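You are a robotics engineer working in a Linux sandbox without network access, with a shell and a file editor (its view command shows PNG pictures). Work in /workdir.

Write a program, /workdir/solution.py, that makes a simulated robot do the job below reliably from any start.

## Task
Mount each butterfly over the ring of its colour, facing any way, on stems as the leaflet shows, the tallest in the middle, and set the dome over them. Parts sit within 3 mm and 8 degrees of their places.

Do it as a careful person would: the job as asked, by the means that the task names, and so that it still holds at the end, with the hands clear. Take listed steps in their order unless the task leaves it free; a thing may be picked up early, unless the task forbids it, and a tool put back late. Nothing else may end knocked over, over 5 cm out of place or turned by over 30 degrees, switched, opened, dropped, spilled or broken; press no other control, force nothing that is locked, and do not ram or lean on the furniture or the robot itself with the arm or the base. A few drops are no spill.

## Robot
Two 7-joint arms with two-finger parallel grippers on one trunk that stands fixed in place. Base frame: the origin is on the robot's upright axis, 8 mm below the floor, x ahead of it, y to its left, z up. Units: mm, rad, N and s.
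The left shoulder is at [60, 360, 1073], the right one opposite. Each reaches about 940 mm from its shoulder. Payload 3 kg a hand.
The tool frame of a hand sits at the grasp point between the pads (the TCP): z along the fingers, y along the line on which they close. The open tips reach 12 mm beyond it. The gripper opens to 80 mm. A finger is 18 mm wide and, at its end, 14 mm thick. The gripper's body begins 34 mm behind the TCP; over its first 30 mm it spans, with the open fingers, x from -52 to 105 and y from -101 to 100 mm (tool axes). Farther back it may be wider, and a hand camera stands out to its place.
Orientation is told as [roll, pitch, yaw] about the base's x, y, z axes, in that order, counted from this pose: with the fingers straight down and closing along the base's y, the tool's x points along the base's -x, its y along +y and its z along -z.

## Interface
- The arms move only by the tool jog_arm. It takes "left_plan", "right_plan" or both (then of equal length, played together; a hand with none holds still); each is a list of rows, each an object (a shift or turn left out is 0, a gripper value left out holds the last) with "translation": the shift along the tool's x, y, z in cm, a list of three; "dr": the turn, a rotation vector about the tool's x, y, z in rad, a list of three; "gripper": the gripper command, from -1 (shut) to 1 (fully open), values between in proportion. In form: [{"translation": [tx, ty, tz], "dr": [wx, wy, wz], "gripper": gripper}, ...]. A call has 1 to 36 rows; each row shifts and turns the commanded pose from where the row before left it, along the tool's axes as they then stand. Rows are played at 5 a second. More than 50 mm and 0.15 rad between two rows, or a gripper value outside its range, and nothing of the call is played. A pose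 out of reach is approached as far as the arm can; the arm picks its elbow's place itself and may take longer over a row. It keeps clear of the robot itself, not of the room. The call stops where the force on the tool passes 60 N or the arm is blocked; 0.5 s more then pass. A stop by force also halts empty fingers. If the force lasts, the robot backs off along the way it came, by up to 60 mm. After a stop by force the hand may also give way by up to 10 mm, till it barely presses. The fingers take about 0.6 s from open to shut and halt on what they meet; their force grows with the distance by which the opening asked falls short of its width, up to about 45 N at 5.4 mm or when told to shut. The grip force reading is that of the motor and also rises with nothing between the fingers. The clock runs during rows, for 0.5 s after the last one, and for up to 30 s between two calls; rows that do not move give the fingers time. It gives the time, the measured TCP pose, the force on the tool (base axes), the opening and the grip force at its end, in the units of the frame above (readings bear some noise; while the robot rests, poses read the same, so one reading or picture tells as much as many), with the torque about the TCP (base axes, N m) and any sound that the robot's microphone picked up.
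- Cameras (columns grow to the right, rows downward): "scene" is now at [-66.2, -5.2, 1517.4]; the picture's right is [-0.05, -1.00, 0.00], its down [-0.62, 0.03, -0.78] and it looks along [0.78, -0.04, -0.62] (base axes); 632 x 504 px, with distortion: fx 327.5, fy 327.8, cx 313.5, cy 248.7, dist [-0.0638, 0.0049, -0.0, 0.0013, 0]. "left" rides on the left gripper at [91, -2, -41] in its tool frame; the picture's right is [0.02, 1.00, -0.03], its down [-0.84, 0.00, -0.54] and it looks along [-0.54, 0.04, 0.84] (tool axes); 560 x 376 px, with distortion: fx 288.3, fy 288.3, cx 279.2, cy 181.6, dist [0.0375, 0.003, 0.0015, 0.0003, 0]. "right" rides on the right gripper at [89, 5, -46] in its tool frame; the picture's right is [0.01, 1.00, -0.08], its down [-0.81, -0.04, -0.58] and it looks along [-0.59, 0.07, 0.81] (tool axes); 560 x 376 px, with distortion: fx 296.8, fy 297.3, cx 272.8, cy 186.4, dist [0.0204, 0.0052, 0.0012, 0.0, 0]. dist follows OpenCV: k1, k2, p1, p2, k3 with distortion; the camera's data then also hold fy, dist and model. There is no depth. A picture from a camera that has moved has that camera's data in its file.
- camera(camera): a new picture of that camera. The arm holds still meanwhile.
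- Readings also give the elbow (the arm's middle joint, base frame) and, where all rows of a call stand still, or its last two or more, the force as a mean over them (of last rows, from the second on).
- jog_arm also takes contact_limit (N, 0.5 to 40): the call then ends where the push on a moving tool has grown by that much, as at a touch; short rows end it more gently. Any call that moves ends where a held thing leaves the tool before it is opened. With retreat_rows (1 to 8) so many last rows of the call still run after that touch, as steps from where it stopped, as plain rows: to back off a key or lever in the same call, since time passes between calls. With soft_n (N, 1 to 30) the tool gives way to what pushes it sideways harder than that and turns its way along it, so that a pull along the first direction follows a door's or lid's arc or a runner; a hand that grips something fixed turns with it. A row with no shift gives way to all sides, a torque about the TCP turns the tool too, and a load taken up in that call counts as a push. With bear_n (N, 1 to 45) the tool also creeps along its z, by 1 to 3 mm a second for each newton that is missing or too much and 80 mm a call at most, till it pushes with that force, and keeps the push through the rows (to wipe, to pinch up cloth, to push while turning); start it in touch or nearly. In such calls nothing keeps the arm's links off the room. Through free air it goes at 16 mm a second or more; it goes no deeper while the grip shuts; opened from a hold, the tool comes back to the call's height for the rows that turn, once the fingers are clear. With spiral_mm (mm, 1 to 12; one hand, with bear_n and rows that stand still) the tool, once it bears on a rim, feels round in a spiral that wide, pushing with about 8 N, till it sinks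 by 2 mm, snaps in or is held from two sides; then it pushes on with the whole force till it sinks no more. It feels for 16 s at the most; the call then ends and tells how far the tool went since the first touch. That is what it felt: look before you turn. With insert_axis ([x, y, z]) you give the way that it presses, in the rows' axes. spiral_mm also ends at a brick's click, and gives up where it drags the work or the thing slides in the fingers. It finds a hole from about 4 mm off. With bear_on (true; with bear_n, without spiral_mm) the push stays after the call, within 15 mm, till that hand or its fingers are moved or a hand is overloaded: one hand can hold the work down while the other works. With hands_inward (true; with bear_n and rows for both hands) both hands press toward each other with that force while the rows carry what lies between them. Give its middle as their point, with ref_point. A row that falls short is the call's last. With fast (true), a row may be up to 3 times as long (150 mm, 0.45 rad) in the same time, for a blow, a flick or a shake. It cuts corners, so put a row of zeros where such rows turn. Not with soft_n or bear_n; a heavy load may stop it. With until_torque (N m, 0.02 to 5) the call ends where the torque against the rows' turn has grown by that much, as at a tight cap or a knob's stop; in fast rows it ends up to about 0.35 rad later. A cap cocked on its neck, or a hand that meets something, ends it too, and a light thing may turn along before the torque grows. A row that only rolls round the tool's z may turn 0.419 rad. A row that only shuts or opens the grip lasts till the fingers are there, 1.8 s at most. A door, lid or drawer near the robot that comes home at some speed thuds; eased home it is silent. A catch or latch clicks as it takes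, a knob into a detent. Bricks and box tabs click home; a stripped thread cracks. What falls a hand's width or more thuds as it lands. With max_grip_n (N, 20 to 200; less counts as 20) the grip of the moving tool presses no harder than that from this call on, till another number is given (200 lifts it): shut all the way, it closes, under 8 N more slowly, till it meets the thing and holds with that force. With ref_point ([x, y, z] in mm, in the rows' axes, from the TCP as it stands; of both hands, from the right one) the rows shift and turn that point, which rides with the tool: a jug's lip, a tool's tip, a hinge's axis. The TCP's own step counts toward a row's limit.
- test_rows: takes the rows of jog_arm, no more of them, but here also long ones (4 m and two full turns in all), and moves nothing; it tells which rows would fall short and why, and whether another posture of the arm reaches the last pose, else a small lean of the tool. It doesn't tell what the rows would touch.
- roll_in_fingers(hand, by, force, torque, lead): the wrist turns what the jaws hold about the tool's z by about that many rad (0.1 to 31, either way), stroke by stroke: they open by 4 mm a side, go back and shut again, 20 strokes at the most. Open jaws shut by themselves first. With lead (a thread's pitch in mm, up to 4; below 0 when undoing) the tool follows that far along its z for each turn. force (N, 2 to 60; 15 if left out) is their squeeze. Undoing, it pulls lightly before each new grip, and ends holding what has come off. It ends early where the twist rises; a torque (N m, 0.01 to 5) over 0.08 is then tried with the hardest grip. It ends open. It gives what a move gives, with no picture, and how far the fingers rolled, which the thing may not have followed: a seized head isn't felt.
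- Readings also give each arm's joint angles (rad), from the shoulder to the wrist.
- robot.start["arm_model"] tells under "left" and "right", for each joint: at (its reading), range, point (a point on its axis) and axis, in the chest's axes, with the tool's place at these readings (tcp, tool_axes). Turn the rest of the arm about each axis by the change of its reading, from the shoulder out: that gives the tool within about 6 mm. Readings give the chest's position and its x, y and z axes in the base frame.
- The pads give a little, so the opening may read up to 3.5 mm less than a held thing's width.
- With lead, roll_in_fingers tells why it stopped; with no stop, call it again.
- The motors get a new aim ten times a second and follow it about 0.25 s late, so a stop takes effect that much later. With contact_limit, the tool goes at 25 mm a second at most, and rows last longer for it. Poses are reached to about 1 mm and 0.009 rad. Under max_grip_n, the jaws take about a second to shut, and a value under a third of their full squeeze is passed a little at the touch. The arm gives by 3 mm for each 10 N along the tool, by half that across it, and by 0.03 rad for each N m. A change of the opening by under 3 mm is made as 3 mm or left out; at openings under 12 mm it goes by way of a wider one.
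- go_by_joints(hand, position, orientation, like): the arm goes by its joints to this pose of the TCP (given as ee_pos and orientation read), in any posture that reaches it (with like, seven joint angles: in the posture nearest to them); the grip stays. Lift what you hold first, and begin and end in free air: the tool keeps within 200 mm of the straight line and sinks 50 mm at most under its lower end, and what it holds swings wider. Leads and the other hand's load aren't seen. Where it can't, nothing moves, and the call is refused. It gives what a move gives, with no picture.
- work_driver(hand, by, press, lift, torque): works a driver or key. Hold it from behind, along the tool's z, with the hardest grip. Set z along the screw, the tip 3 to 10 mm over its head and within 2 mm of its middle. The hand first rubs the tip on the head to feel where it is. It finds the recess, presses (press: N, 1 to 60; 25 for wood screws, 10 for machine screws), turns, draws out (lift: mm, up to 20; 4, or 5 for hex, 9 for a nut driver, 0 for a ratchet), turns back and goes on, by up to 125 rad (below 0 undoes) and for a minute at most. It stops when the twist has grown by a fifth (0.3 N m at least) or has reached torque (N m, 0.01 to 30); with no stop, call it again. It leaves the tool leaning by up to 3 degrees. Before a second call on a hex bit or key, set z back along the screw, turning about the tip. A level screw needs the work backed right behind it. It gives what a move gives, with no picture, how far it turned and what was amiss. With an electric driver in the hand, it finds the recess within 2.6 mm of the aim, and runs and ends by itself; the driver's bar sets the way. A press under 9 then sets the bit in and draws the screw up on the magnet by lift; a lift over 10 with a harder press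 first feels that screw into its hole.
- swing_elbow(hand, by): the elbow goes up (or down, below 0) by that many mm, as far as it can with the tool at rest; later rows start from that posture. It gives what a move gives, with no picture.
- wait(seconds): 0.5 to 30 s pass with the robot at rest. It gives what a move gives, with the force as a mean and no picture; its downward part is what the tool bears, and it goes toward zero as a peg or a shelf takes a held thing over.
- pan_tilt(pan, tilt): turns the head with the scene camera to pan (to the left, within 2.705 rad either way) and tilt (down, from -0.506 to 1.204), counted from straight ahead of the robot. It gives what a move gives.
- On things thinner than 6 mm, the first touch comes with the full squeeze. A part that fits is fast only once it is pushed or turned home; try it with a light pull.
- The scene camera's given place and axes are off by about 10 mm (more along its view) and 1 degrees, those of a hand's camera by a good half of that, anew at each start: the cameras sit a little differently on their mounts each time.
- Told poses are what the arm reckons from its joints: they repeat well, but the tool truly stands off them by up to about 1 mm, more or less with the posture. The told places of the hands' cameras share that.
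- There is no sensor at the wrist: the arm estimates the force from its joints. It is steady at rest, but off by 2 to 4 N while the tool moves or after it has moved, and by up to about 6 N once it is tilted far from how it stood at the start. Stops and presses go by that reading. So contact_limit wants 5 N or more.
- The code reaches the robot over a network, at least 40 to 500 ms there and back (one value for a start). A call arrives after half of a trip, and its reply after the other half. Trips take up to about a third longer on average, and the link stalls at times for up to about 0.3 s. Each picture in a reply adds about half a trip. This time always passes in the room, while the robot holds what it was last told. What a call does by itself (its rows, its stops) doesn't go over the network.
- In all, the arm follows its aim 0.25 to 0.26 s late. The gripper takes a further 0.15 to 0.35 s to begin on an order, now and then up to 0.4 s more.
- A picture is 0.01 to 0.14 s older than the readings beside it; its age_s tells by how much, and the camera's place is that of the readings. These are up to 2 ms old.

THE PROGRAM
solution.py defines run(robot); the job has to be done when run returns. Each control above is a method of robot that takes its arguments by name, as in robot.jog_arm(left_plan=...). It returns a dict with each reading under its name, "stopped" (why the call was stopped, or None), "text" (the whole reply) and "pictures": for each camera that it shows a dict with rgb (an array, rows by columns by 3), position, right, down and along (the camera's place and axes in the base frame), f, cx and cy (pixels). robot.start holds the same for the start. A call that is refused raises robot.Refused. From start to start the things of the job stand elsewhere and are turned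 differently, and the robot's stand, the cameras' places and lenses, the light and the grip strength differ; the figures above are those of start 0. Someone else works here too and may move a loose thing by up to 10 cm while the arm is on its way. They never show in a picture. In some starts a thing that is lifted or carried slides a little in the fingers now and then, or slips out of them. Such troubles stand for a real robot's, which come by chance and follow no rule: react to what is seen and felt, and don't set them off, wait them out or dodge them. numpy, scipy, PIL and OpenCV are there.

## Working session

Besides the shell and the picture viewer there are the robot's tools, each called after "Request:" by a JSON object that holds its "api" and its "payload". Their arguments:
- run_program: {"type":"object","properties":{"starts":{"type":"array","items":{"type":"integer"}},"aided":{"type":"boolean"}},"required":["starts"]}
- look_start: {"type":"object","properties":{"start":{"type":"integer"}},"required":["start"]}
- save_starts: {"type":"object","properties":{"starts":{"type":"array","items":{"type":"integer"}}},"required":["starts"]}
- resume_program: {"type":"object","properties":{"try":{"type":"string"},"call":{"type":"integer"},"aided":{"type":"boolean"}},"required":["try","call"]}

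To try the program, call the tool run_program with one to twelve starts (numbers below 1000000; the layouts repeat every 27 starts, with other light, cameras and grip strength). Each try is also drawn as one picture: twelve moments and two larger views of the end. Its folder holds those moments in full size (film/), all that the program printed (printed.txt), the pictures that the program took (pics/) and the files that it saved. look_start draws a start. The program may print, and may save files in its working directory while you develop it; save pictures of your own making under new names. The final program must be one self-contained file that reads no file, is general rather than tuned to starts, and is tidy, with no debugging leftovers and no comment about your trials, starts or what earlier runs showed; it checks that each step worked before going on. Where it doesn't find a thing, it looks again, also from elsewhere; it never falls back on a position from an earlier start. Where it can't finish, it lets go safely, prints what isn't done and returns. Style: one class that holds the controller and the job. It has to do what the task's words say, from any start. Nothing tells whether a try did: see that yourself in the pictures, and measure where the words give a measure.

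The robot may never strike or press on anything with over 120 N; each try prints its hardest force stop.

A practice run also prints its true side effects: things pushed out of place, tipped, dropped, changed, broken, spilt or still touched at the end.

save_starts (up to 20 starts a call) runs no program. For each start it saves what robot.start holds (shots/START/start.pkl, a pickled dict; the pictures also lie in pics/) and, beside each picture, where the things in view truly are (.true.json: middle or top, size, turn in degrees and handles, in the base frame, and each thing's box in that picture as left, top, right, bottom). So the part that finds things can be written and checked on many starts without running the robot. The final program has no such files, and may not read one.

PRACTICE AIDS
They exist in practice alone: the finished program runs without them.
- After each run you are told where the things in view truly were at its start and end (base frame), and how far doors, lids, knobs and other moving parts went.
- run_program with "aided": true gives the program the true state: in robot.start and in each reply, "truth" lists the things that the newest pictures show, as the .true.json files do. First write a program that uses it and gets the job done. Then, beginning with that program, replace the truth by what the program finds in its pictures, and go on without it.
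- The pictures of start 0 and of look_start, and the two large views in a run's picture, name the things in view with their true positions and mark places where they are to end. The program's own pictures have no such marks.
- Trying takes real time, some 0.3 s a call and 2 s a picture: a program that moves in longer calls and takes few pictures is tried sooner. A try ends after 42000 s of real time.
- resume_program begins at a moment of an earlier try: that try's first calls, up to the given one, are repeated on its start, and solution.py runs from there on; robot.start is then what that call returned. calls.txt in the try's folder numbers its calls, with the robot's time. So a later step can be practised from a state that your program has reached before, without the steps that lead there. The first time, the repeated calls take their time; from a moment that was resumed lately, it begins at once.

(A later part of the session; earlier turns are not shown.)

```bash
cd /workdir; cat src/a_head.py src/b_more.py
```

```text
"""Assemble the butterfly display: stems into the plinth, butterflies onto them, the dome on top.

Lengths are in mm and angles in rad. Poses are 4 x 4 matrices in the base frame. The kit's
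measures are nominal; its true scale and every place are measured in the pictures.
"""
import colorsys
from collections import namedtuple
from contextlib import suppress
from itertools import product
from types import SimpleNamespace

import cv2
import numpy as np
from numpy.linalg import inv, norm
from scipy.ndimage import maximum_filter
from scipy.optimize import linear_sum_assignment
from scipy.spatial.distance import cdist
from scipy.spatial.transform import Rotation

UP = np.array([0.0, 0.0, 1.0])
HALF_TURN = np.diag([-1.0, -1.0, 1.0, 1.0])
HANDS = ("left", "right")

# The leaflet's plan, and the hue (degrees) of each colour but white.
STEM_OF_RING = {"blue": "tall", "green": "medium", "red": "medium", "purple": "medium",
                "white": "short", "yellow": "short", "orange": "short"}
HUES = {"red": 5, "orange": 32, "yellow": 54, "green": 125, "blue": 222, "purple": 295}

# The kit. The plinth's origin is the middle of its felt, with x away from the label; a stem's
# is the shoulder that it sits on; a butterfly's is its foot, with y along its body; the dome's
# is the middle of its rim. Turned shapes are lists of (radius, bottom, top).
PLINTH_RADIUS, FELT_RADIUS, RING_RADIUS, DOME_STEP = 94, 76.3, 12.3, 7
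RINGS = np.array([(0, 0, 0)] + [(49.8 * np.cos(a), 49.8 * np.sin(a), 0)
                                for a in np.radians(np.arange(30, 360, 60))])
# Level tops in the plinth's frame, lowest first: (x from, to, y from, to, z).
DESK, TRAY = (-145, 400, -900, 900, -33.3), (-110, 110, -419, 326, -21.7)
RACK, PEG_HEIGHT = (66, 91, -405, -124, -7.8), 8
STEM_LENGTHS = {"short": 16, "medium": 39, "tall": 62}
STEM_RADIUS, TENON, PIN = 5.75, 12, 9.5
TURNED = {kind: [(3.9, -TENON, 0), (STEM_RADIUS, 0, length), (2.5, length, length + PIN - 1)]
          for kind, length in STEM_LENGTHS.items()}
TURNED["dome"] = TURNED["knob"] = [(11.75, 116, 117), (11.75, 126, 139), (8.5, 143, 144)]
WINGS = [[(3.4, 1.7), (13.8, 0.7), (17.9, 5.2), (20.3, 11.5), (19.3, 14.8), (14.6, 14.5),
          (8.2, 10.7), (3.5, 6.2)],
         [(2.9, -7), (5.6, -12.7), (10.2, -14.8), (14.5, -11.8), (15.7, -6.7), (13.1, -2.6),
          (2.9, -1.7)]]
WING_ROOT, WING_SLOPE, SOCKET = 14.9, 0.32, [(5.6, 0, 10.5)]
DOME_RADIUS, KNOB = 84, 132
LEAFLET_LEAN, LEAFLET_ASPECT = 0.47, 0.72
CLUTTER_FREE, CLUTTER_HEIGHT = (-400, 150, -490, 430), 35

# How to hold a part: its width, then the plays of each open finger and the heights, best first.
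GRIPS = {"short": (11.5, (6, 3), (9, 14)), "medium": (11.5, (6, 3), (25, 35)),
         "tall": (11.5, (6, 3), (48, 58)), "butterfly": (32, (5,), (9, 15)),
         "dome": (23.5, (12,), (131,)), "wings": (46, (5,), (0,)), "flank": (32, (3,), (0,)),
         "tenon": (7.8, (3,), (0, -5)), "pin": (5, (3.5,), (0, 4)),
         "short ends": (37.5, (4,), (0, 5, -5)), "medium ends": (60.5, (4,), (0, 5, -5)),
         "nudge": (0, (0,), (0, 3, -3, 5, -5))}
# Other holds for where the usual one has no room: the grip, and its place and turn on the part.
HOLDS = {"butterfly": [("flank", (5, 0, 15)), ("flank", (-5, 0, 15)), ("flank", (0, 0, 21)),
                       ("wings", (2.5, 1.3, 18), 2.07 * UP), ("wings", (-2.5, 1.3, 18), 1.07 * UP),
                       ("wings", (0, 9, 20), 1.57 * UP)],
         "short": [("short ends", 6.7 * UP, (1.57, 0, 0)), ("tenon", -11 * UP), ("pin", 26 * UP)],
         "medium": [("medium ends", 18 * UP, (1.57, 0, 0)), ("tenon", -11 * UP), ("pin", 49 * UP)],
         "tall": [("tenon", -11 * UP), ("pin", 72 * UP)]}
# The stretch of a stem, counted from a hold's place, that has the hold's width.
SPANS = {"tenon": (-1, 11), "pin": (-10, -1),
         **{kind: (0, length) for kind, length in STEM_LENGTHS.items()}}
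# An awkward butterfly is set down at one of these turns, from which it tips to an easier one.
RIGHTINGS = [(0, 0, 0), (-0.25, 0, 0), (-0.8, 0, 0), (0, 1.7, 0), (0, -1.7, 0)]
AIM_HEIGHTS = {**dict.fromkeys(GRIPS, 62), "dome": 116}
# Gaps that the hand keeps from things: by choice, where it is tight, and as a last resort.
ROOMY, TIGHT, BRUSHING = 2.5, 0.5, -3
RELAY_COST, PIN_COST, MOST_TROUBLES, MOST_MOVES = 4, 2.5, 20, 80

# The robot. Boxes are (x from, to, |y| from, to, z from, to) in the tool's frame; the fingers'
# count from the pads' faces and the camera's from its lens.
DOWNWARD = np.diag([-1.0, 1.0, -1.0, 1.0])
UPPER_ARM, FOREARM, FOREARM_KINK, REACH = 326.6, 392.8, 0.21, 711
WRIST_OFFSET, HAND_LENGTH = 88, 207
FINGER_BOXES = np.array([(-9, 9, 0, 14, -14, 12), (-10.5, 10.5, 0, 26, -34, -14)])
HAND_BOXES = np.array([(-21, 21, -102, 102, -80, -34), (-32, 32, -102, 102, -103, -80),
                       (-52, -21, -17, 17, -82, -44), (21, 80, -15, 15, -100, -64),
                       (-50, 50, -90, 90, -260, -103)])
CAMERA_BOX = np.array([(-18, 24, -28, 28, -42, 1)])
PAD_POINT, APPROACH = 7, (0, 12, 28, 60, 120)
PARKED = {"left": (300, 600, 1180), "right": (300, -600, 1180)}
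READY = {"left": (620, 330, 1150), "right": (620, -330, 1150)}
ELBOW_UP = (0, 0.1, 0, 1.8, 0, 1.2, 0)

# Each hand's survey views: the place along the tray, and the heading, dip and distance to it.
STATIONS = {"left": [(0, 0.9, 1.3, 270), (270, 0.3, 0.9, 350), (200, -1.0, 1.0, 350),
                     (0, -1.5, 1.25, 290), (-150, -0.6, 0.7, 340)],
            "right": [(-60, 0.7, 0.75, 330), (-230, 1.5, 1.3, 290), (-230, 0.0, 0.7, 340),
                      (-410, 0.2, 0.95, 310), (-370, -1.0, 1.1, 300)]}

# How to look for a part, standing or fallen: heights over the ground, spots to try, leeway.
SEARCHES = {("butterfly", False): ([25], 12, (4.5, 4.5, 0)),
            ("butterfly", True): ([12], 8, (7.5, 7.5, 0)),
            ("dome", False): ([122, 128, 134], 4, (6, 6, 0)),
            **{(kind, False): ([17, 23], 20, (4.5, 4.5, 0)) for kind in STEM_LENGTHS},
            **{(kind, True): ([6], 10, (length / 2 + 3, 3, 0))
               for kind, length in STEM_LENGTHS.items()}}
# The turns at which a fallen part rests. A butterfly's: on a side, leaning, on its head or back.
FALLS = {"butterfly": [(0.21, 0.99, 0), (0.21, -0.99, 0), (0, 0.4, 0), (0, -0.4, 0), (0.7, 0, 0),
                       (-0.72, 0.36, 0), (-0.72, -0.36, 0), (-1.57, 0, 0), (3.1, 0, 0)],
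         **dict.fromkeys(STEM_LENGTHS, [(0, np.pi / 2 + lean, 0) for lean in (0, 0.35, -0.35)])}

# Kinds of edge: the picture's layer, and weights for samples inside, on and outside the edge,
# scaled so that a plain edge answers with 1 or more.
BRASS_EDGE, PAINT_EDGE, FELT_EDGE, BRASS_LINE = range(4)
EDGE_LAYER = np.array([0, 1, 2, 0])
EDGE_TAPS = np.array([(12, 0, -12), (3, 0, -3), (8, 0, -8), (-15, 30, -15)])
EDGE_GAPS = np.array([1, 1, 1, 2])


def frame(position=(0, 0, 0), turn=(0, 0, 0)):
    """The pose with this position and rotation vector."""
    pose = np.eye(4)
    pose[:3, :3] = Rotation.from_rotvec(turn).as_matrix()
    pose[:3, 3] = position
    return pose


def transform(pose, points):
    return np.asarray(points, float) @ pose[:3, :3].T + pose[:3, 3]


def unit(vectors):
    return vectors / np.maximum(norm(vectors, axis=-1, keepdims=True), 1e-9)


def dot(first, second):
    return (first * second).sum(-1, keepdims=True)


def yaw_of(pose):
    return np.arctan2(pose[1, 0], pose[0, 0])


def angle_between(first, second):
    return np.arccos(np.clip((first[:3, :3] * second[:3, :3]).sum() / 2 - 0.5, -1, 1))


def raised(pose, height):
    return frame(height * UP) @ pose


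def turned(pose):
    """A pose turned on its spot about the upright, in steps of 10 degrees."""
    return np.array([frame(pose[:3, 3], yaw * UP) @ frame(-pose[:3, 3]) @ pose
                     for yaw in np.radians(np.arange(0, 360, 10))])


def alike(kind, pose):
    """The poses of a part that are all one to the fingers."""
    standing_round = kind == "dome" or (kind in STEM_LENGTHS and pose[2, 2] > 0.99)
    return pose @ turned(np.eye(4)) if standing_round else np.array([pose, pose @ HALF_TURN])


def lattice(xs, ys, zs):
    """All points with these coordinates, as an array indexed by x, y and z."""
    return np.stack(np.meshgrid(xs, ys, zs, indexing="ij"), -1).astype(float)


def around(reach, step):
    return step * np.arange(-round(reach / step), round(reach / step) + 1)


def camera_pose(picture):
    axes = np.column_stack([picture["right"], picture["down"], picture["along"]])
    return frame(picture["position"], Rotation.from_matrix(axes).as_rotvec())


def project(view, points):
    """The pixels at which a view shows these points."""
    local = (points - view.pose[:3, 3]) @ view.pose[:3, :3]
    depth = np.maximum(local[..., 2], 1.0)
    x, y = local[..., 0] / depth, local[..., 1] / depth
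    k1, k2, p1, p2, k3 = view.dist
    r2 = np.minimum(x * x + y * y, 2.5)
    gain = 1 + r2 * (k1 + r2 * (k2 + r2 * k3)) + np.clip(2 * (p1 * y + p2 * x), -0.1, 0.1)
    return np.stack([x * gain + p2 * r2, y * gain + p1 * r2], -1) * view.focal + view.centre


def sample(image, pixels):
    """The image's values at these pixels; NaN outside of it."""
    flat = pixels.reshape(len(pixels), -1, 2).astype(np.float32)
    values = cv2.remap(image, flat, None, cv2.INTER_LINEAR, borderValue=(np.nan,) * 4)
    return values.reshape(pixels.shape[:-1] + image.shape[2:])


def edge_answer(view, pixels, normals, kinds, gap):
    """How strongly edges of the given kinds and normals show at the pixels (tries x edges x 2)."""
    answer = 0
    for side, weight in zip((-gap, 0, gap), EDGE_TAPS[kinds].T):
        if weight.any():
            layers = sample(view.layers, pixels + side * EDGE_GAPS[kinds, None] * normals)
            answer = answer + weight * layers[:, np.arange(len(kinds)), EDGE_LAYER[kinds]]
    return answer


def bar_cue(view, layers, points, axis, radius):
    """How plainly a view shows a brass bar with this axis and radius at each point."""
    pixels = project(view, points)
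    across = project(view, points + unit(np.cross(points - view.pose[:3, 3], axis))) - pixels
    steps = [sample(layers[..., 0], pixels + side * (radius - 2.75) * across)
             - sample(layers[..., 0], pixels + side * (radius + 2.75) * across) for side in (1, -1)]
    return np.clip(12 * np.minimum(*steps), 0, 1)


def wing_cue(view, layers, points, fallen):
    """How plainly a view shows a butterfly's dark veins or, if it is fallen, any edge at all."""
    shape, size = (cv2.MORPH_GRADIENT, 5) if fallen else (cv2.MORPH_BLACKHAT, 9)
    lines = cv2.morphologyEx(np.nan_to_num(view.layers[..., 1]), shape, np.ones((size, size)))
    return sample(np.clip(2 * lines - 0.2, 0, 1) + 0 * layers[..., 0], project(view, points))


def pooled(views, cues, points):
    """The mean of the views' cues at the points; near views count most."""
    weights = [np.isfinite(cue) * np.minimum(400 / norm(points - view.pose[:3, 3], axis=-1), 1) ** 4
               for view, cue in zip(views, cues)]
    return np.nansum(np.multiply(weights, cues), axis=0) / (0.5 + np.sum(weights, axis=0))


def edges(points, along, outward, kind):
    """Rows of an outline: a point, the edge's direction, the way out of the shape, the kind."""
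    return np.column_stack([*np.broadcast_arrays(points, along, outward),
                            np.full(len(points), kind)])


def compass(count, first=0.0):
    angles = first + np.arange(count) * 2 * np.pi / count
    return np.column_stack([np.cos(angles), np.sin(angles), np.zeros(count)])


def circle_edges(middle, radius, count, kind):
    outward = compass(count)
    return edges(middle + radius * outward, np.cross(UP, outward), outward, kind)


def turned_edges(sections, eye):
    """The silhouette of a turned brass shape, as seen from the eye."""
    rows = []
    for radius, bottom, top in sections:
        heights = np.linspace(bottom + 1, top - 1, int((top - bottom) / 2))[:, None]
        half = np.arccos(radius / max(np.hypot(*eye[:2]), radius))
        for angle in np.arctan2(eye[1], eye[0]) + np.array([-half, half]):
            outward = compass(1, angle)
            rows.append(edges(radius * outward + heights * UP, UP, outward, BRASS_EDGE))
        rows += [circle_edges(z * UP, radius, int(4 * radius), BRASS_EDGE) for z in (bottom, top)]
    rows = np.vstack(rows)
    beside = rows[:, :3] + 0.3 * rows[:, 6:9]
    slant = (beside - eye)[:, :2] / ((beside - eye)[:, 2:] + 1e-9)
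    nearest = beside[:, 2] - (beside[:, :2] * slant).sum(1) / (slant ** 2).sum(1)
    free = np.ones(len(rows), bool)
    for radius, bottom, top in sections:
        rise = np.clip(nearest, bottom, top) - beside[:, 2]
        free &= norm(beside[:, :2] + slant * rise[:, None], axis=1) > radius
    return rows[free]


def wing_edges():
    """The borders of a butterfly's four coloured fields."""
    rows = []
    for wing, side in product(WINGS, (1, -1)):
        corners = np.array([(side * x, y, WING_ROOT + WING_SLOPE * x) for x, y in wing])
        for start, end in zip(corners, corners[1:]):
            count = round(norm(end - start) / 2)
            points = start + (np.arange(count)[:, None] + 0.5) / count * (end - start)
            along = unit(end - start)
            outward = side * np.cross(along, (-side * WING_SLOPE, 0, 1))
            rows.append(edges(points, along, outward, PAINT_EDGE))
    return np.vstack(rows)


PAINTED = {"butterfly": wing_edges(),
           "plinth": np.vstack([circle_edges(ring + 0.7 * UP, RING_RADIUS, 28, PAINT_EDGE)
                                for ring in RINGS]
                               + [circle_edges(0, FELT_RADIUS, 90, FELT_EDGE)])}
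PAINTED["dome"] = PAINTED["rim"] = circle_edges(1.5 * UP, DOME_RADIUS, 120, BRASS_LINE)


def fallen_edges(eye):
    """The edges of a fallen butterfly's fields and socket that its wings leave in view."""
    rows = np.vstack([PAINTED["butterfly"], turned_edges(SOCKET, eye)])
    for side in (1, -1):
        points, normal = rows[:, :3], np.array([-side * WING_SLOPE, 0, 1])
        rays = unit(eye - points)
        reach = (WING_ROOT - points @ normal) / (rays @ normal + 1e-9)
        x, y, _ = (points + reach[:, None] * rays).T
        edge_on = (abs(reach) < 0.1) & (abs(rays @ normal) < 0.3)
        rows = rows[~edge_on & ((reach < 0.1) | (abs(side * x - 9) > 10) | (abs(y) > 15))]
    return rows


def plinth_colours(rgb):
    """Layers in which green felt, dark wood and bright rings differ under any light."""
    red, green, blue = np.moveaxis(rgb, -1, 0)
    total = red + green + blue + 60
    return np.stack([np.clip(4 * (2 * green - red - blue) / total, -0.6, 1),
                     np.clip(4 * (green - red) / total, -0.6, 0.3),
                     0.8 * np.log(rgb.max(-1) + 30)], -1)


def match_plinth(view, xs, ys, zs):
    """The score and pose of the best match of a drawn plinth over a grid of places."""
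    step = xs[1] - xs[0]
    patch = lattice(around(90, step), around(90, step), [0])[:, :, 0]
    radius, half = norm(patch, axis=-1), len(patch) // 2
    disc = (radius < 90).astype(np.float32)
    drawings = {}
    for yaw in np.radians(np.arange(-30, 30, 5)):
        ring = norm(patch[:, :, None] - transform(frame(turn=yaw * UP), RINGS), axis=-1).min(-1)
        rgb = np.full(patch.shape, (75, 40, 30), np.float32)
        rgb[radius < FELT_RADIUS] = (100, 135, 70)
        rgb[ring < RING_RADIUS] = (205, 190, 180)
        rgb[ring < 5] = (40, 30, 20)
        layers = plinth_colours(cv2.GaussianBlur(rgb, (0, 0), 0.7))
        layers = (layers - layers[disc > 0].mean(0)) * disc[..., None]
        drawings[yaw] = layers / norm(layers)
    best = (0, None)
    for z in zs:
        grid = lattice(xs, ys, [z])[:, :, 0]
        seen = plinth_colours(np.nan_to_num(sample(view.rgb, project(view, grid)), nan=90))
        variance = (cv2.filter2D((seen ** 2).sum(-1), -1, disc)
                    - (cv2.filter2D(seen, -1, disc) ** 2).sum(-1) / disc.sum())
        spread = np.sqrt(np.maximum(variance, 0) + 0.05 * disc.sum())[half:-half, half:-half]
        for yaw, drawing in drawings.items():
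            _, score, _, (column, row) = cv2.minMaxLoc(
                cv2.matchTemplate(seen, drawing, cv2.TM_CCORR) / spread)
            if score > best[0]:
                best = (score, frame(grid[row + half, column + half], yaw * UP))
    return best


def motion_rows(line, pivot):
    """How far each edge moves outward (px) with shifts along and turns about a pivot's axes."""
    slopes = line.slopes @ pivot[:3, :3]
    return np.column_stack([slopes, np.cross(transform(inv(pivot), line.points), slopes)])


def robust_step(rows, lines, state, freedom):
    """A least-squares step onto the measured edges that heeds no strays, and the agreeing share."""
    offsets = np.concatenate([line.offsets for line in lines])
    plain = np.concatenate([line.weights for line in lines])
    rows, pull = rows * freedom, state / np.maximum(freedom, 1e-9)
    misses = offsets
    for width in (3, 1.5, 1, 0.7, 0.7):
        weighted = rows.T * (4 * plain / (1 + (misses / width) ** 2) ** 2)
        step = np.linalg.solve(weighted @ rows + np.eye(len(pull)), weighted @ offsets - pull)
        misses = offsets - rows @ step
    return step * freedom, plain[abs(misses) < 1].sum() / (len(plain) + 5)


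def stem_balls(kind):
    return np.array([(0, 0, z, radius) for radius, bottom, top in TURNED[kind]
                     for z in np.linspace(bottom + 2, top - 1, int((top - bottom) / 4) + 1)])


def butterfly_balls():
    wings = [(side * x, y, WING_ROOT + WING_SLOPE * x - 1, 4) for side in (1, -1) for x, y in
             ((7, 3), (8, 9), (13, 12), (19, 13), (18, 7), (13, 3), (7, -4), (13, -5), (13, -11),
              (8, -12))]
    body = [(0, y, 17, 3.5) for y in around(13, 6.5)]
    return np.array(wings + body + [(0, 0, 5, 6.5), (0, 0, 10, 6.5)])


def dome_balls():
    hoops = [(81, z) for z in range(4, 80, 15)] + [(76, 90), (66, 101), (52, 108), (30, 113)]
    return np.array([(*(radius * way + z * UP), 5) for radius, z in hoops for way in compass(32)]
                    + [(0, 0, 132, 14)])


def leaflet_balls(right, left):
    """Spheres just behind the face of the leaflet that stands between two points."""
    across, width = left - right, norm(left - right)
    foot = frame((left + right) / 2, np.arctan2(-across[0], across[1]) * UP)
    face = lattice([11], np.linspace(-1, 1, 32) * (width / 2 - 11),
                   np.arange(5, LEAFLET_ASPECT * width, 12))
    points = transform(foot @ frame(turn=(0, LEAFLET_LEAN, 0)), face.reshape(-1, 3))
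    return np.column_stack([points, np.full(len(points), 14)])


BALLS = {"butterfly": butterfly_balls(), "dome": dome_balls(),
         **{kind: stem_balls(kind) for kind in STEM_LENGTHS}}

# A part to be mounted at a place in the plinth's frame, once the jobs that it needs are done.
Job = namedtuple("Job", "name kind colour place needs")


class DisplayBuilder:
    """Finds the kit, plans each grasp, and builds the display step by step."""

    def __init__(self, robot):
        self.robot = robot
        self.reading = robot.start
        self.mounts = {camera: np.zeros(6) for camera in (*HANDS, "scene")}
        self.scale = 1.0
        self.parts = []
        self.forgotten = []
        self.failed = []
        self.eased = []
        self.stalls = []
        self.plinth = None
        self.leaflet = np.zeros((0, 4))
        self.pegs = np.zeros((0, 3))
        self.steps = []
        self.troubles = 0
        self.costs = {}
        self.margin = ROOMY
        self.held = None
        self.working = None
        self.shoulders, self.lenses = {}, {}
        for hand in HANDS:
            self.shoulders[hand] = np.add(robot.start["chest position"], np.dot(
                robot.start["arm_model"][hand]["point"][0], robot.start["chest axes"]))
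            self.lenses[hand] = inv(self.tool(hand)) @ camera_pose(robot.start["pictures"][hand])
```

```bash
cd /workdir; cat src/c_see.py src/d_find.py
```

```text
    # ---- Seeing -------------------------------------------------------------------------------

    def photograph(self, camera):
        """Take a picture, with its layers of brassiness and lightness; fingers are blanked."""
        picture = self.robot.camera(camera=camera)["pictures"][camera]
        view = SimpleNamespace(
            camera=camera, rgb=np.asarray(picture["rgb"], np.float32), shift=np.zeros(3),
            told=camera_pose(picture),
            focal=np.array([picture["f"], picture.get("fy", picture["f"])]),
            centre=np.array([picture["cx"], picture["cy"]]), dist=picture.get("dist", [0] * 5))
        self.place_camera(view)
        red, green, blue = np.moveaxis(view.rgb, -1, 0)
        layers = [0.43 * np.log(np.sqrt((red + 12) * (green + 12)) / (blue + 12)),
                  np.log(view.rgb.max(-1) + 40), (green - red) / (green + red + 20)]
        view.layers = cv2.GaussianBlur(np.dstack(layers), (0, 0), 0.8)
        if camera in HANDS:
            blank = np.zeros(red.shape, np.uint8)
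            half = self.reading[camera + "_width"] / 2
            for side, (thick, back, front) in product((1, -1), ((15, -14, 13), (27, -34, -13))):
                corners = lattice((-11, 11), (side * (half - 1), side * (half + thick)),
                                  (back, front)).reshape(-1, 3)
                pixels = project(view, transform(self.tool(camera), corners))
                cv2.fillConvexPoly(blank, cv2.convexHull(pixels.astype(np.int32)), 1)
            view.layers[blank > 0] = np.nan
        return view

    def place_camera(self, view):
        view.pose = frame(view.shift) @ view.told @ frame(*self.mounts[view.camera].reshape(2, 3))

    def balls(self, thing):
        """Spheres (x, y, z, radius) that fill a thing where it is."""
        balls = self.scale * BALLS[thing.kind]
        return np.column_stack([transform(thing.pose, balls[:, :3]), balls[:, 3]])

    def middle(self, thing):
        return self.balls(thing)[:, :3].mean(0)

    def outline(self, thing, view):
        """The edges of a thing that a view should show, leaving out those that parts cover."""
        eye = view.pose[:3, 3]
        own_eye = transform(inv(thing.pose), eye) / self.scale
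        rows = [PAINTED[thing.kind]] if thing.kind in PAINTED else []
        if thing.kind == "butterfly" and thing.pose[2, 2] < 0.98:
            rows = [fallen_edges(own_eye)]
        elif thing.kind in TURNED:
            foot = transform(thing.pose, -TENON * UP)
            seated = foot[2] < self.ground(foot) - TENON / 2
            sections = [section for section in TURNED[thing.kind] if section[1] >= 0 or not seated]
            rows.append(turned_edges(sections, own_eye))
        rows = np.vstack(rows)
        points, kinds = transform(thing.pose, self.scale * rows[:, :3]), rows[:, 9].astype(int)
        pixels = project(view, points)
        shown = np.isfinite(sample(view.layers, pixels)[:, 0])
        rays, ranges = unit(points - eye), norm(points - eye, axis=1)
        for other in self.parts:
            if other is not thing and other.kind != "dome":
                balls = self.balls(other)
                depth = rays @ (balls[:, :3] - eye).T
                crossed = ((balls[:, :3] - eye) ** 2).sum(1) - depth ** 2 < (balls[:, 3] + 1) ** 2
                alike = (kinds == BRASS_EDGE)[:, None]
                shown &= ~(crossed & (alike | (depth < ranges[:, None]))).any(1)
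        slopes = (project(view, points[:, None] + 0.1 * np.eye(3)) - pixels[:, None]) / 0.1
        along, outward = (np.einsum("ni,nij->nj", rows[:, k:k + 3] @ thing.pose[:3, :3].T, slopes)
                          for k in (3, 6))
        normals = unit(along[:, ::-1] * (1, -1))
        normals *= np.sign((normals * outward).sum(1))[:, None]
        return SimpleNamespace(points=points[shown], kinds=kinds[shown], pixels=pixels[shown],
                               normals=normals[shown], count=shown.sum(), total=len(rows),
                               slopes=np.einsum("nij,nj->ni", slopes, normals)[shown])

    def likeness(self, things, views, shifts=np.zeros((1, 3)), gap=1.5):
        """For each shift, the evidence (above 0: for) that the views show the things there."""
        score = np.zeros(len(shifts))
        for thing, view in product(things, views):
            line = self.outline(thing, view)
            if line.count:
                pixels = project(view, line.points + shifts[:, None])
                answer = np.clip(edge_answer(view, pixels, line.normals, line.kinds, gap), -0.5, 1)
                score += np.nansum(answer - 0.4, axis=1)
        return score

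    def slide(self, thing, views, shifts, gap=2.0):
        """Move a thing by whichever shift suits the views best, and give that likeness."""
        shifts = shifts.reshape(-1, 3)
        scores = self.likeness([thing], views, shifts, gap)
        thing.pose = frame(shifts[scores.argmax()]) @ thing.pose
        return scores.max()

    def choose(self, thing, views, poses, shifts=np.zeros(3), gap=2.0):
        """Give a thing whichever pose and shift suit the views best; x is the way it leans."""
        tried = []
        for thing.pose in poses:
            lean = frame(turn=np.arctan2(thing.pose[1, 2], thing.pose[0, 2]) * UP)
            tried.append((self.slide(thing, views, transform(lean, shifts), gap), thing.pose))
        score, thing.pose = max(tried, key=lambda pair: pair[0])
        return score

    def edge_offsets(self, thing, view, span):
        """A thing's outline, with how far outward (px) and how plainly each edge is seen."""
        line = self.outline(thing, view)
        line.offsets = line.weights = np.zeros(line.count)
        if line.count:
            steps = around(span + 0.5, 0.5)
            pixels = line.pixels + steps[:, None, None] * line.normals
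            answer = np.nan_to_num(edge_answer(view, pixels, line.normals, line.kinds, 1.25))
            before, middle, after = answer[:-2], answer[1:-1], answer[2:]
            peaks = np.where((middle >= before) & (middle > after), np.maximum(middle, 0), 0)
            best = (np.sqrt(peaks) * np.exp(-0.5 * (steps[1:-1, None] / span) ** 2)).argmax(0)
            at = (best, np.arange(line.count))
            bend = np.maximum(2 * middle[at] - before[at] - after[at], 1e-6)
            line.offsets = steps[best + 1] + np.clip((after[at] - before[at]) / bend, -1, 1) / 4
            line.weights = np.clip(1.5 * peaks[at] - 0.3, 0, 1)
        return line

    def fit(self, thing, views, freedom, pivot=None, spans=(4, 3, 2, 2)):
        """Fit a thing's pose to its edges, and give the share of them that then agree.

        freedom tells how far it may be off along and about the axes of the pivot.
        """
        pivot = thing.pose if pivot is None else pivot
        start, state = inv(pivot) @ thing.pose, np.zeros(7)
        for span in spans:
            lines = [self.edge_offsets(thing, view, span) for view in views]
            rows = np.vstack([np.column_stack([motion_rows(line, pivot), line.kinds != BRASS_LINE])
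                              for line in lines])
            step, agreed = robust_step(rows, lines, state, np.append(freedom, 0.5))
            state[:6] += step[:6]
            thing.pose = pivot @ frame(state[:3], state[3:6]) @ start
        return agreed

    def calibrate(self, marks, views):
        """Fit the marks, the kit's scale and the cameras' seats on the hands to all views."""
        sizes = [6] * (len(HANDS) + len(marks)) + [3] * len(views) + [1, len(HANDS)]
        slots = np.split(np.arange(sum(sizes)), np.cumsum(sizes)[:-1])
        mark_slots, view_slots = slots[2:2 + len(marks)], slots[2 + len(marks):-2]
        freedom = np.concatenate([(6, 6, 8, 0.015, 0.015, 0.015) * len(HANDS),
                                  (20, 20, 20, 0, 0, 0.3) * len(marks), [0.3] * 3 * len(views),
                                  [0.05], [0.5] * len(HANDS)])
        for span in (4, 3, 2):
            lines, blocks = [], []
            for (mark, mark_slot), (view, view_slot) in product(zip(marks, mark_slots),
                                                                zip(views, view_slots)):
                line, hand = self.edge_offsets(mark, view, span), HANDS.index(view.camera)
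                block = np.zeros((line.count, len(freedom)))
                block[:, slots[hand]] = -motion_rows(line, view.pose)
                block[:, mark_slot] = motion_rows(line, mark.pose)
                block[:, view_slot] = -line.slopes
                block[:, slots[-2][0]] = (line.slopes * (line.points - mark.pose[:3, 3])).sum(1)
                block[:, slots[-1][hand]] = 1
                lines.append(line)
                blocks.append(block)
            state = np.concatenate([*(self.mounts[hand] for hand in HANDS), [0] * 6 * len(marks),
                                    *(view.shift for view in views), [0] * (1 + len(HANDS))])
            step, agreed = robust_step(np.vstack(blocks), lines, state, freedom)
            self.scale *= 1 + step[slots[-2][0]]
            for hand, slot in zip(HANDS, slots):
                self.mounts[hand] += step[slot]
            for mark, slot in zip(marks, mark_slots):
                mark.pose = mark.pose @ frame(*step[slot].reshape(2, 3))
            for view, slot in zip(views, view_slots):
                view.shift += step[slot]
                self.place_camera(view)
        return agreed

    def align(self, view, marks):
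        """Shift a view's camera till the known marks lie where it shows them."""
        shifts = lattice(around(16, 1.6), around(16, 1.6), around(9, 9)).reshape(-1, 3)
        shifts = shifts @ view.pose[:3, :3].T
        scores = self.likeness(marks, [view], shifts, 2.0)
        if scores.max() > 10:
            view.shift -= shifts[scores.argmax()]
            self.place_camera(view)
        return scores.max() > 10

    # ---- Finding the kit ----------------------------------------------------------------------

    def on_kit(self, points):
        """Where points given in the plinth's nominal frame are."""
        return transform(self.plinth.pose, self.scale * np.asarray(points, float))

    def in_kit(self, points):
        return transform(inv(self.plinth.pose), points) / self.scale

    def inset(self, top, points):
        """How far the points are within the borders of a level top."""
        x, y, _ = np.moveaxis(self.in_kit(points), -1, 0)
        return np.minimum(np.minimum(x - top[0], top[1] - x), np.minimum(y - top[2], top[3] - y))

    def over(self, top, points, margin=0):
        return self.inset(top, points) > -margin

    def ground(self, points, margin=0):
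        """The height of the desk, tray, rack or plinth under the points."""
        height = DESK[4]
        for top in (TRAY, RACK):
            height = np.where(self.over(top, points, margin), top[4], height)
        radius = norm(self.in_kit(points)[..., :2], axis=-1) - margin
        height = np.select([radius < DOME_RADIUS - 3, radius < PLINTH_RADIUS], [0, -DOME_STEP],
                           height)
        return self.plinth.pose[2, 3] + self.scale * height

    def views_of(self, point, views, most=5):
        """The nearest views that show a point."""
        showing = [view for view in views
                   if np.isfinite(sample(view.layers, project(view, point[None]))).all()]
        return sorted(showing, key=lambda view: norm(view.pose[:3, 3] - point))[:most]

    def uncovered(self, view):
        """A view's layers with the known stems and butterflies blanked."""
        layers = view.layers.copy()
        for balls in (self.balls(part) for part in self.parts if part.kind != "dome"):
            depths = np.maximum(transform(inv(view.pose), balls[:, :3])[:, 2], 50)
            for pixel, radius in zip(project(view, balls[:, :3]).astype(int).tolist(),
                                     (balls[:, 3] + 1) * view.focal[0] / depths):
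                cv2.circle(layers, pixel, round(radius), (np.nan,) * 3, -1)
        return layers

    def spots(self, kind, fallen, views):
        """The places where the views best agree on something like a part of this kind."""
        heights, count, _ = SEARCHES[kind, fallen]
        count *= 3 if self.steps else 1
        pictures = [(view, self.uncovered(view)) for view in views]
        floor = self.on_kit(lattice(np.arange(-150, 260, 2), np.arange(-600, 460, 2), [0])[:, :, 0])
        floor[..., 2] = self.ground(floor) - TENON * (self.over(RACK, floor) & (not fallen))
        size, found = round(GRIPS[kind][0]), []
        axes = compass(16)[:8] if fallen and kind in TURNED else [UP]
        for grid, axis in product((floor + self.scale * z * UP for z in heights), axes):
            if kind == "butterfly":
                cue = pooled(views, [wing_cue(*seen, grid, fallen) for seen in pictures], grid)
                cue = cv2.GaussianBlur(cue, (0, 0), 3.5) - 0.8 * cv2.GaussianBlur(cue, (0, 0), 9)
            else:
                cues = [bar_cue(*seen, grid, axis, size / 2) for seen in pictures]
                cue = cv2.GaussianBlur(pooled(views, cues, grid), (0, 0), 0.8)
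            peaks = (cue == maximum_filter(cue, size // 2)) & (cue > 0.01)
            found += zip(cue[peaks], grid[peaks])
        spots = []
        for _, spot in sorted(found, key=lambda peak: -peak[0]):
            if len(spots) < count and all(norm((spot - other)[:2]) > size / 2 for other in spots):
                spots.append(spot)
        return spots

    def grounded(self, kind, attitude):
        """The pose at an attitude in which a part rests on the ground at the origin."""
        pose = frame(-attitude[:3, 3]) @ attitude
        balls = self.balls(SimpleNamespace(kind=kind, pose=pose))
        foot = (-self.scale * TENON * (kind in STEM_LENGTHS) if pose[2, 2] > 0.99
                else min(balls[:, 2] - balls[:, 3]) + 2 * (kind == "butterfly"))
        return frame(-np.append(balls[:, :2].mean(0), foot)) @ pose

    def guesses(self, kind, fallen, spot):
        """For each way in which a loose part may rest at a spot, the poses that it may have."""
        if kind == "dome":
            return [[frame(spot - KNOB * self.scale * UP)]]
        grounds = [frame((*spot[:2], z)) for z in set(self.ground(spot + 6 * compass(4)))]
        if fallen:
            falls = FALLS[kind] if self.steps else FALLS[kind][:1]
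            return [turned(ground) @ self.grounded(kind, frame(turn=fall))
                    for ground, fall in product(grounds, falls)]
        if kind == "butterfly":
            return [turned(raised(*pair)) for pair in product(grounds, (0, PEG_HEIGHT))]
        ways = [[raised(ground, self.scale * TENON)] for ground in grounds]
        for ground in grounds:
            if abs(self.in_kit(ground[:3, 3])[2] - RACK[4]) < 0.3:
                cocked = turned(ground) @ frame((-1, 0, TENON / 2), (0, 0.3, 0))
                ways += [[ground], cocked] if self.steps else [[ground]]
        return ways

    def is_taken(self, part):
        """Whether wood, another of its sort or, for a stem, other brass is in a part's place."""
        points = self.balls(part)[:, :3]
        if np.mean(points[:, 2] < self.ground(points, 2) - 2) > 0.7:
            return True
        rivals = [self.middle(other) for other in self.parts
                  if GRIPS[other.kind][0] == GRIPS[part.kind][0]]
        if part.kind in STEM_LENGTHS:
            rivals.extend(self.on_kit(self.pegs))
            for dome in (other for other in self.parts if other.kind == "dome"):
                rivals.extend(transform(dome.pose, self.scale * (DOME_RADIUS - 3) * compass(90)))
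        return any(norm((rival - self.middle(part))[:2]) < 10 for rival in rivals)

    def radius(self, part):
        """How far a part is from the plinth's axis."""
        return norm(self.in_kit(self.middle(part))[:2])

    def credit(self, part, views):
        """The evidence for a part; less where others pass for one, or one was given up before."""
        middle, score = self.middle(part), self.likeness([part], views)[0]
        doubts = sum(kind == part.kind and norm(place - middle) < 8
                     for kind, place in self.forgotten)
        doubts += 2 * (not self.over(CLUTTER_FREE, middle, 35))
        if part.kind in STEM_LENGTHS and part.pose[2, 2] < 0.99:
            # A strip of wood passes for a lying stem, but it goes on beyond the stem's ends.
            beyond = np.outer((1, -1), (STEM_LENGTHS[part.kind] + 15) * part.pose[:3, 2])
            score -= np.maximum(self.likeness([part], views, beyond), 0).mean()
            doubts += 1.5 * (self.radius(part) < PLINTH_RADIUS)
        elif part.kind in STEM_LENGTHS:
            # A stem in the rack passes for a shorter one that stands on top of it.
            doubts += self.in_kit(part.pose[:3, 3])[2] > RACK[4] + TENON - 1
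        leaning = 0.01 < abs(part.pose[2, 2]) < 0.99
        return score * 0.9 ** leaning * 0.75 ** doubts

    def hopefuls(self, kinds, views, attitudes):
        """Parts of these kinds that the views may be showing, each with its nearest views."""
        places = [(kind, fallen, spot, poses)
                  for fallen in attitudes if (kinds[0], fallen) in SEARCHES
                  for spot, kind in product(self.spots(kinds[0], fallen, views), kinds)
                  for poses in self.guesses(kind, fallen, spot)]
        places += [(job.kind, False, self.on_kit(job.place), turned(self.goal(job)))
                   for job in self.open_jobs() if job.kind in kinds]
        for kind, fallen, spot, poses in places:
            part, near = SimpleNamespace(kind=kind, colour=None), self.views_of(spot, views)
            shifts = lattice(*(around(reach, 1.5) for reach in SEARCHES[kind, fallen][2]))
            score = self.choose(part, near[:3], poses, shifts)
            if len(near) > 1 and (score > (-5 if kind in STEM_LENGTHS else -30) or kind == "dome"):
                self.settle(part, near)
                yield part, near

    def sightings(self, hopefuls, least):
        """Add the plainest hopefuls to the parts, one by one, as each explains edges of others.

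        Gives for each, by kind, the evidence and the part of all that fit there about as well.
        """
        while hopefuls:
            scores = np.array([self.credit(part, near) for part, near in hopefuls])
            part, near = hopefuls[scores.argmax()]
            middle = self.middle(part)
            # The plinth's yellow and orange rings pass for brass, so more is asked there.
            asked = max(least, 45 * (self.radius(part) < PLINTH_RADIUS))
            if scores.max() > asked and not self.is_taken(part) and self.settle(part, near) > 0.4:
                self.parts.append(part)
                rivals = [(scores[index], hopefuls[index][0]) for index in scores.argsort()
                          if scores[index] > 0.85 * scores.max()]
                yield {rival.kind: (score, rival) for score, rival in rivals
                       if rival is part or norm((self.middle(rival) - middle)[:2]) < 8}
            hopefuls = [hopeful for hopeful, score in zip(hopefuls, scores)
                        if score > least / 2 and hopeful[0] is not part]

    def detect(self, kinds, views, least=28, attitudes=(False, True)):
        """Find the missing parts of these kinds, shared out for the most evidence in sum."""
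        known, wanted = list(self.parts), [kind for kind in self.missing() if kind in kinds]
        sightings = self.sightings(list(self.hopefuls(kinds, views, attitudes)), least)
        table = [[seen.get(kind, (0, None)) for kind in wanted] for seen in (*sightings, {})]
        pairs = linear_sum_assignment([[score for score, _ in row] for row in table], maximize=True)
        found = [table[row][column][1] for row, column in zip(*pairs)]
        self.parts = known + [part for part in found if part]

    def settle(self, part, views):
        """Fit a resting part to the views, and give the share of its edges that agree."""
        if part.kind == "dome":
            knob, rim = (SimpleNamespace(kind=kind, pose=part.pose) for kind in ("knob", "rim"))
            self.slide(knob, views, lattice(around(8, 2), around(8, 2), around(14, 2)))
            rim.pose = knob.pose
            self.slide(rim, views, lattice(around(21, 1.5), around(21, 1.5), around(6, 3)))
            top = transform(knob.pose, KNOB * self.scale * UP)
            lean = np.cross(UP, unit(top - rim.pose[:3, 3]))
            tries = [frame(top, lean + more) @ frame(-KNOB * self.scale * UP) for more in
                     lattice(around(0.06, 0.02), around(0.06, 0.02), [0]).reshape(-1, 3)]
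            self.choose(part, views, tries)
            return self.fit(part, views, (5, 5, 5, 0.1, 0.1, 0))
        fallen, winged = part.pose[2, 2] < 0.99, part.kind == "butterfly"
        leaning = fallen and (winged or abs(part.pose[2, 2]) > 0.01)
        freedom = (4, 4, 4 * (winged or leaning), 0.15 * leaning, 0.15 * leaning,
                   0.2 * (fallen or winged))
        if fallen:
            self.fit(part, views, freedom, frame(self.middle(part)))
        if fallen and not winged:
            end_for_end = frame(self.scale * STEM_LENGTHS[part.kind] * UP, (np.pi, 0, 0))
            self.choose(part, views, [part.pose, part.pose @ end_for_end],
                        lattice(around(6, 1), [0], [0]), gap=1.0)
        return self.fit(part, views, freedom, frame(self.middle(part)))

    def allow_lean(self, part, views):
        """Let a part lean any way, if that suits the views far better."""
        pose, score = part.pose, self.likeness([part], views)[0]
        for _ in range(2):
            self.fit(part, views, (4, 4, 4, 0.15, 0.15, 0.2), frame(self.middle(part)))
        if self.likeness([part], views)[0] < score + 15:
            part.pose = pose

    def find_leaflet(self, views):
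        """Find the leaflet by the pale line of its foot, to keep the hands off it."""
        xs, ys = np.arange(90, 260, 2), np.arange(-420, 360, 4)
        floor = self.on_kit(lattice(xs, ys, [DESK[4]])[:, :, 0])
        seen = np.ma.masked_invalid([sample(view.rgb + 0 * view.layers, project(view, floor))
                                     for view in views])
        paleness = np.log(np.ma.median(seen, axis=0).filled(0).min(-1) + 20)
        rise = np.clip(paleness[4:] - paleness[:-4], 0, 0.4) - 0.2
        best = (5, None)
        for row, slope in product(range(8, len(rise)), around(0.25, 0.01)):
            rows = np.clip(np.rint(row + slope * ys / 2).astype(int), 0, len(rise) - 1)
            sums = np.cumsum(rise[rows, np.arange(len(ys))])
            last = (sums - np.minimum.accumulate(sums)).argmax()
            first = sums[:last + 1].argmin()
            if sums[last] - sums[first] > best[0]:
                best = (sums[last] - sums[first], floor[rows[[first, last]] + 2, [first, last]])
        if best[1] is not None:
            self.leaflet = leaflet_balls(*best[1])
```

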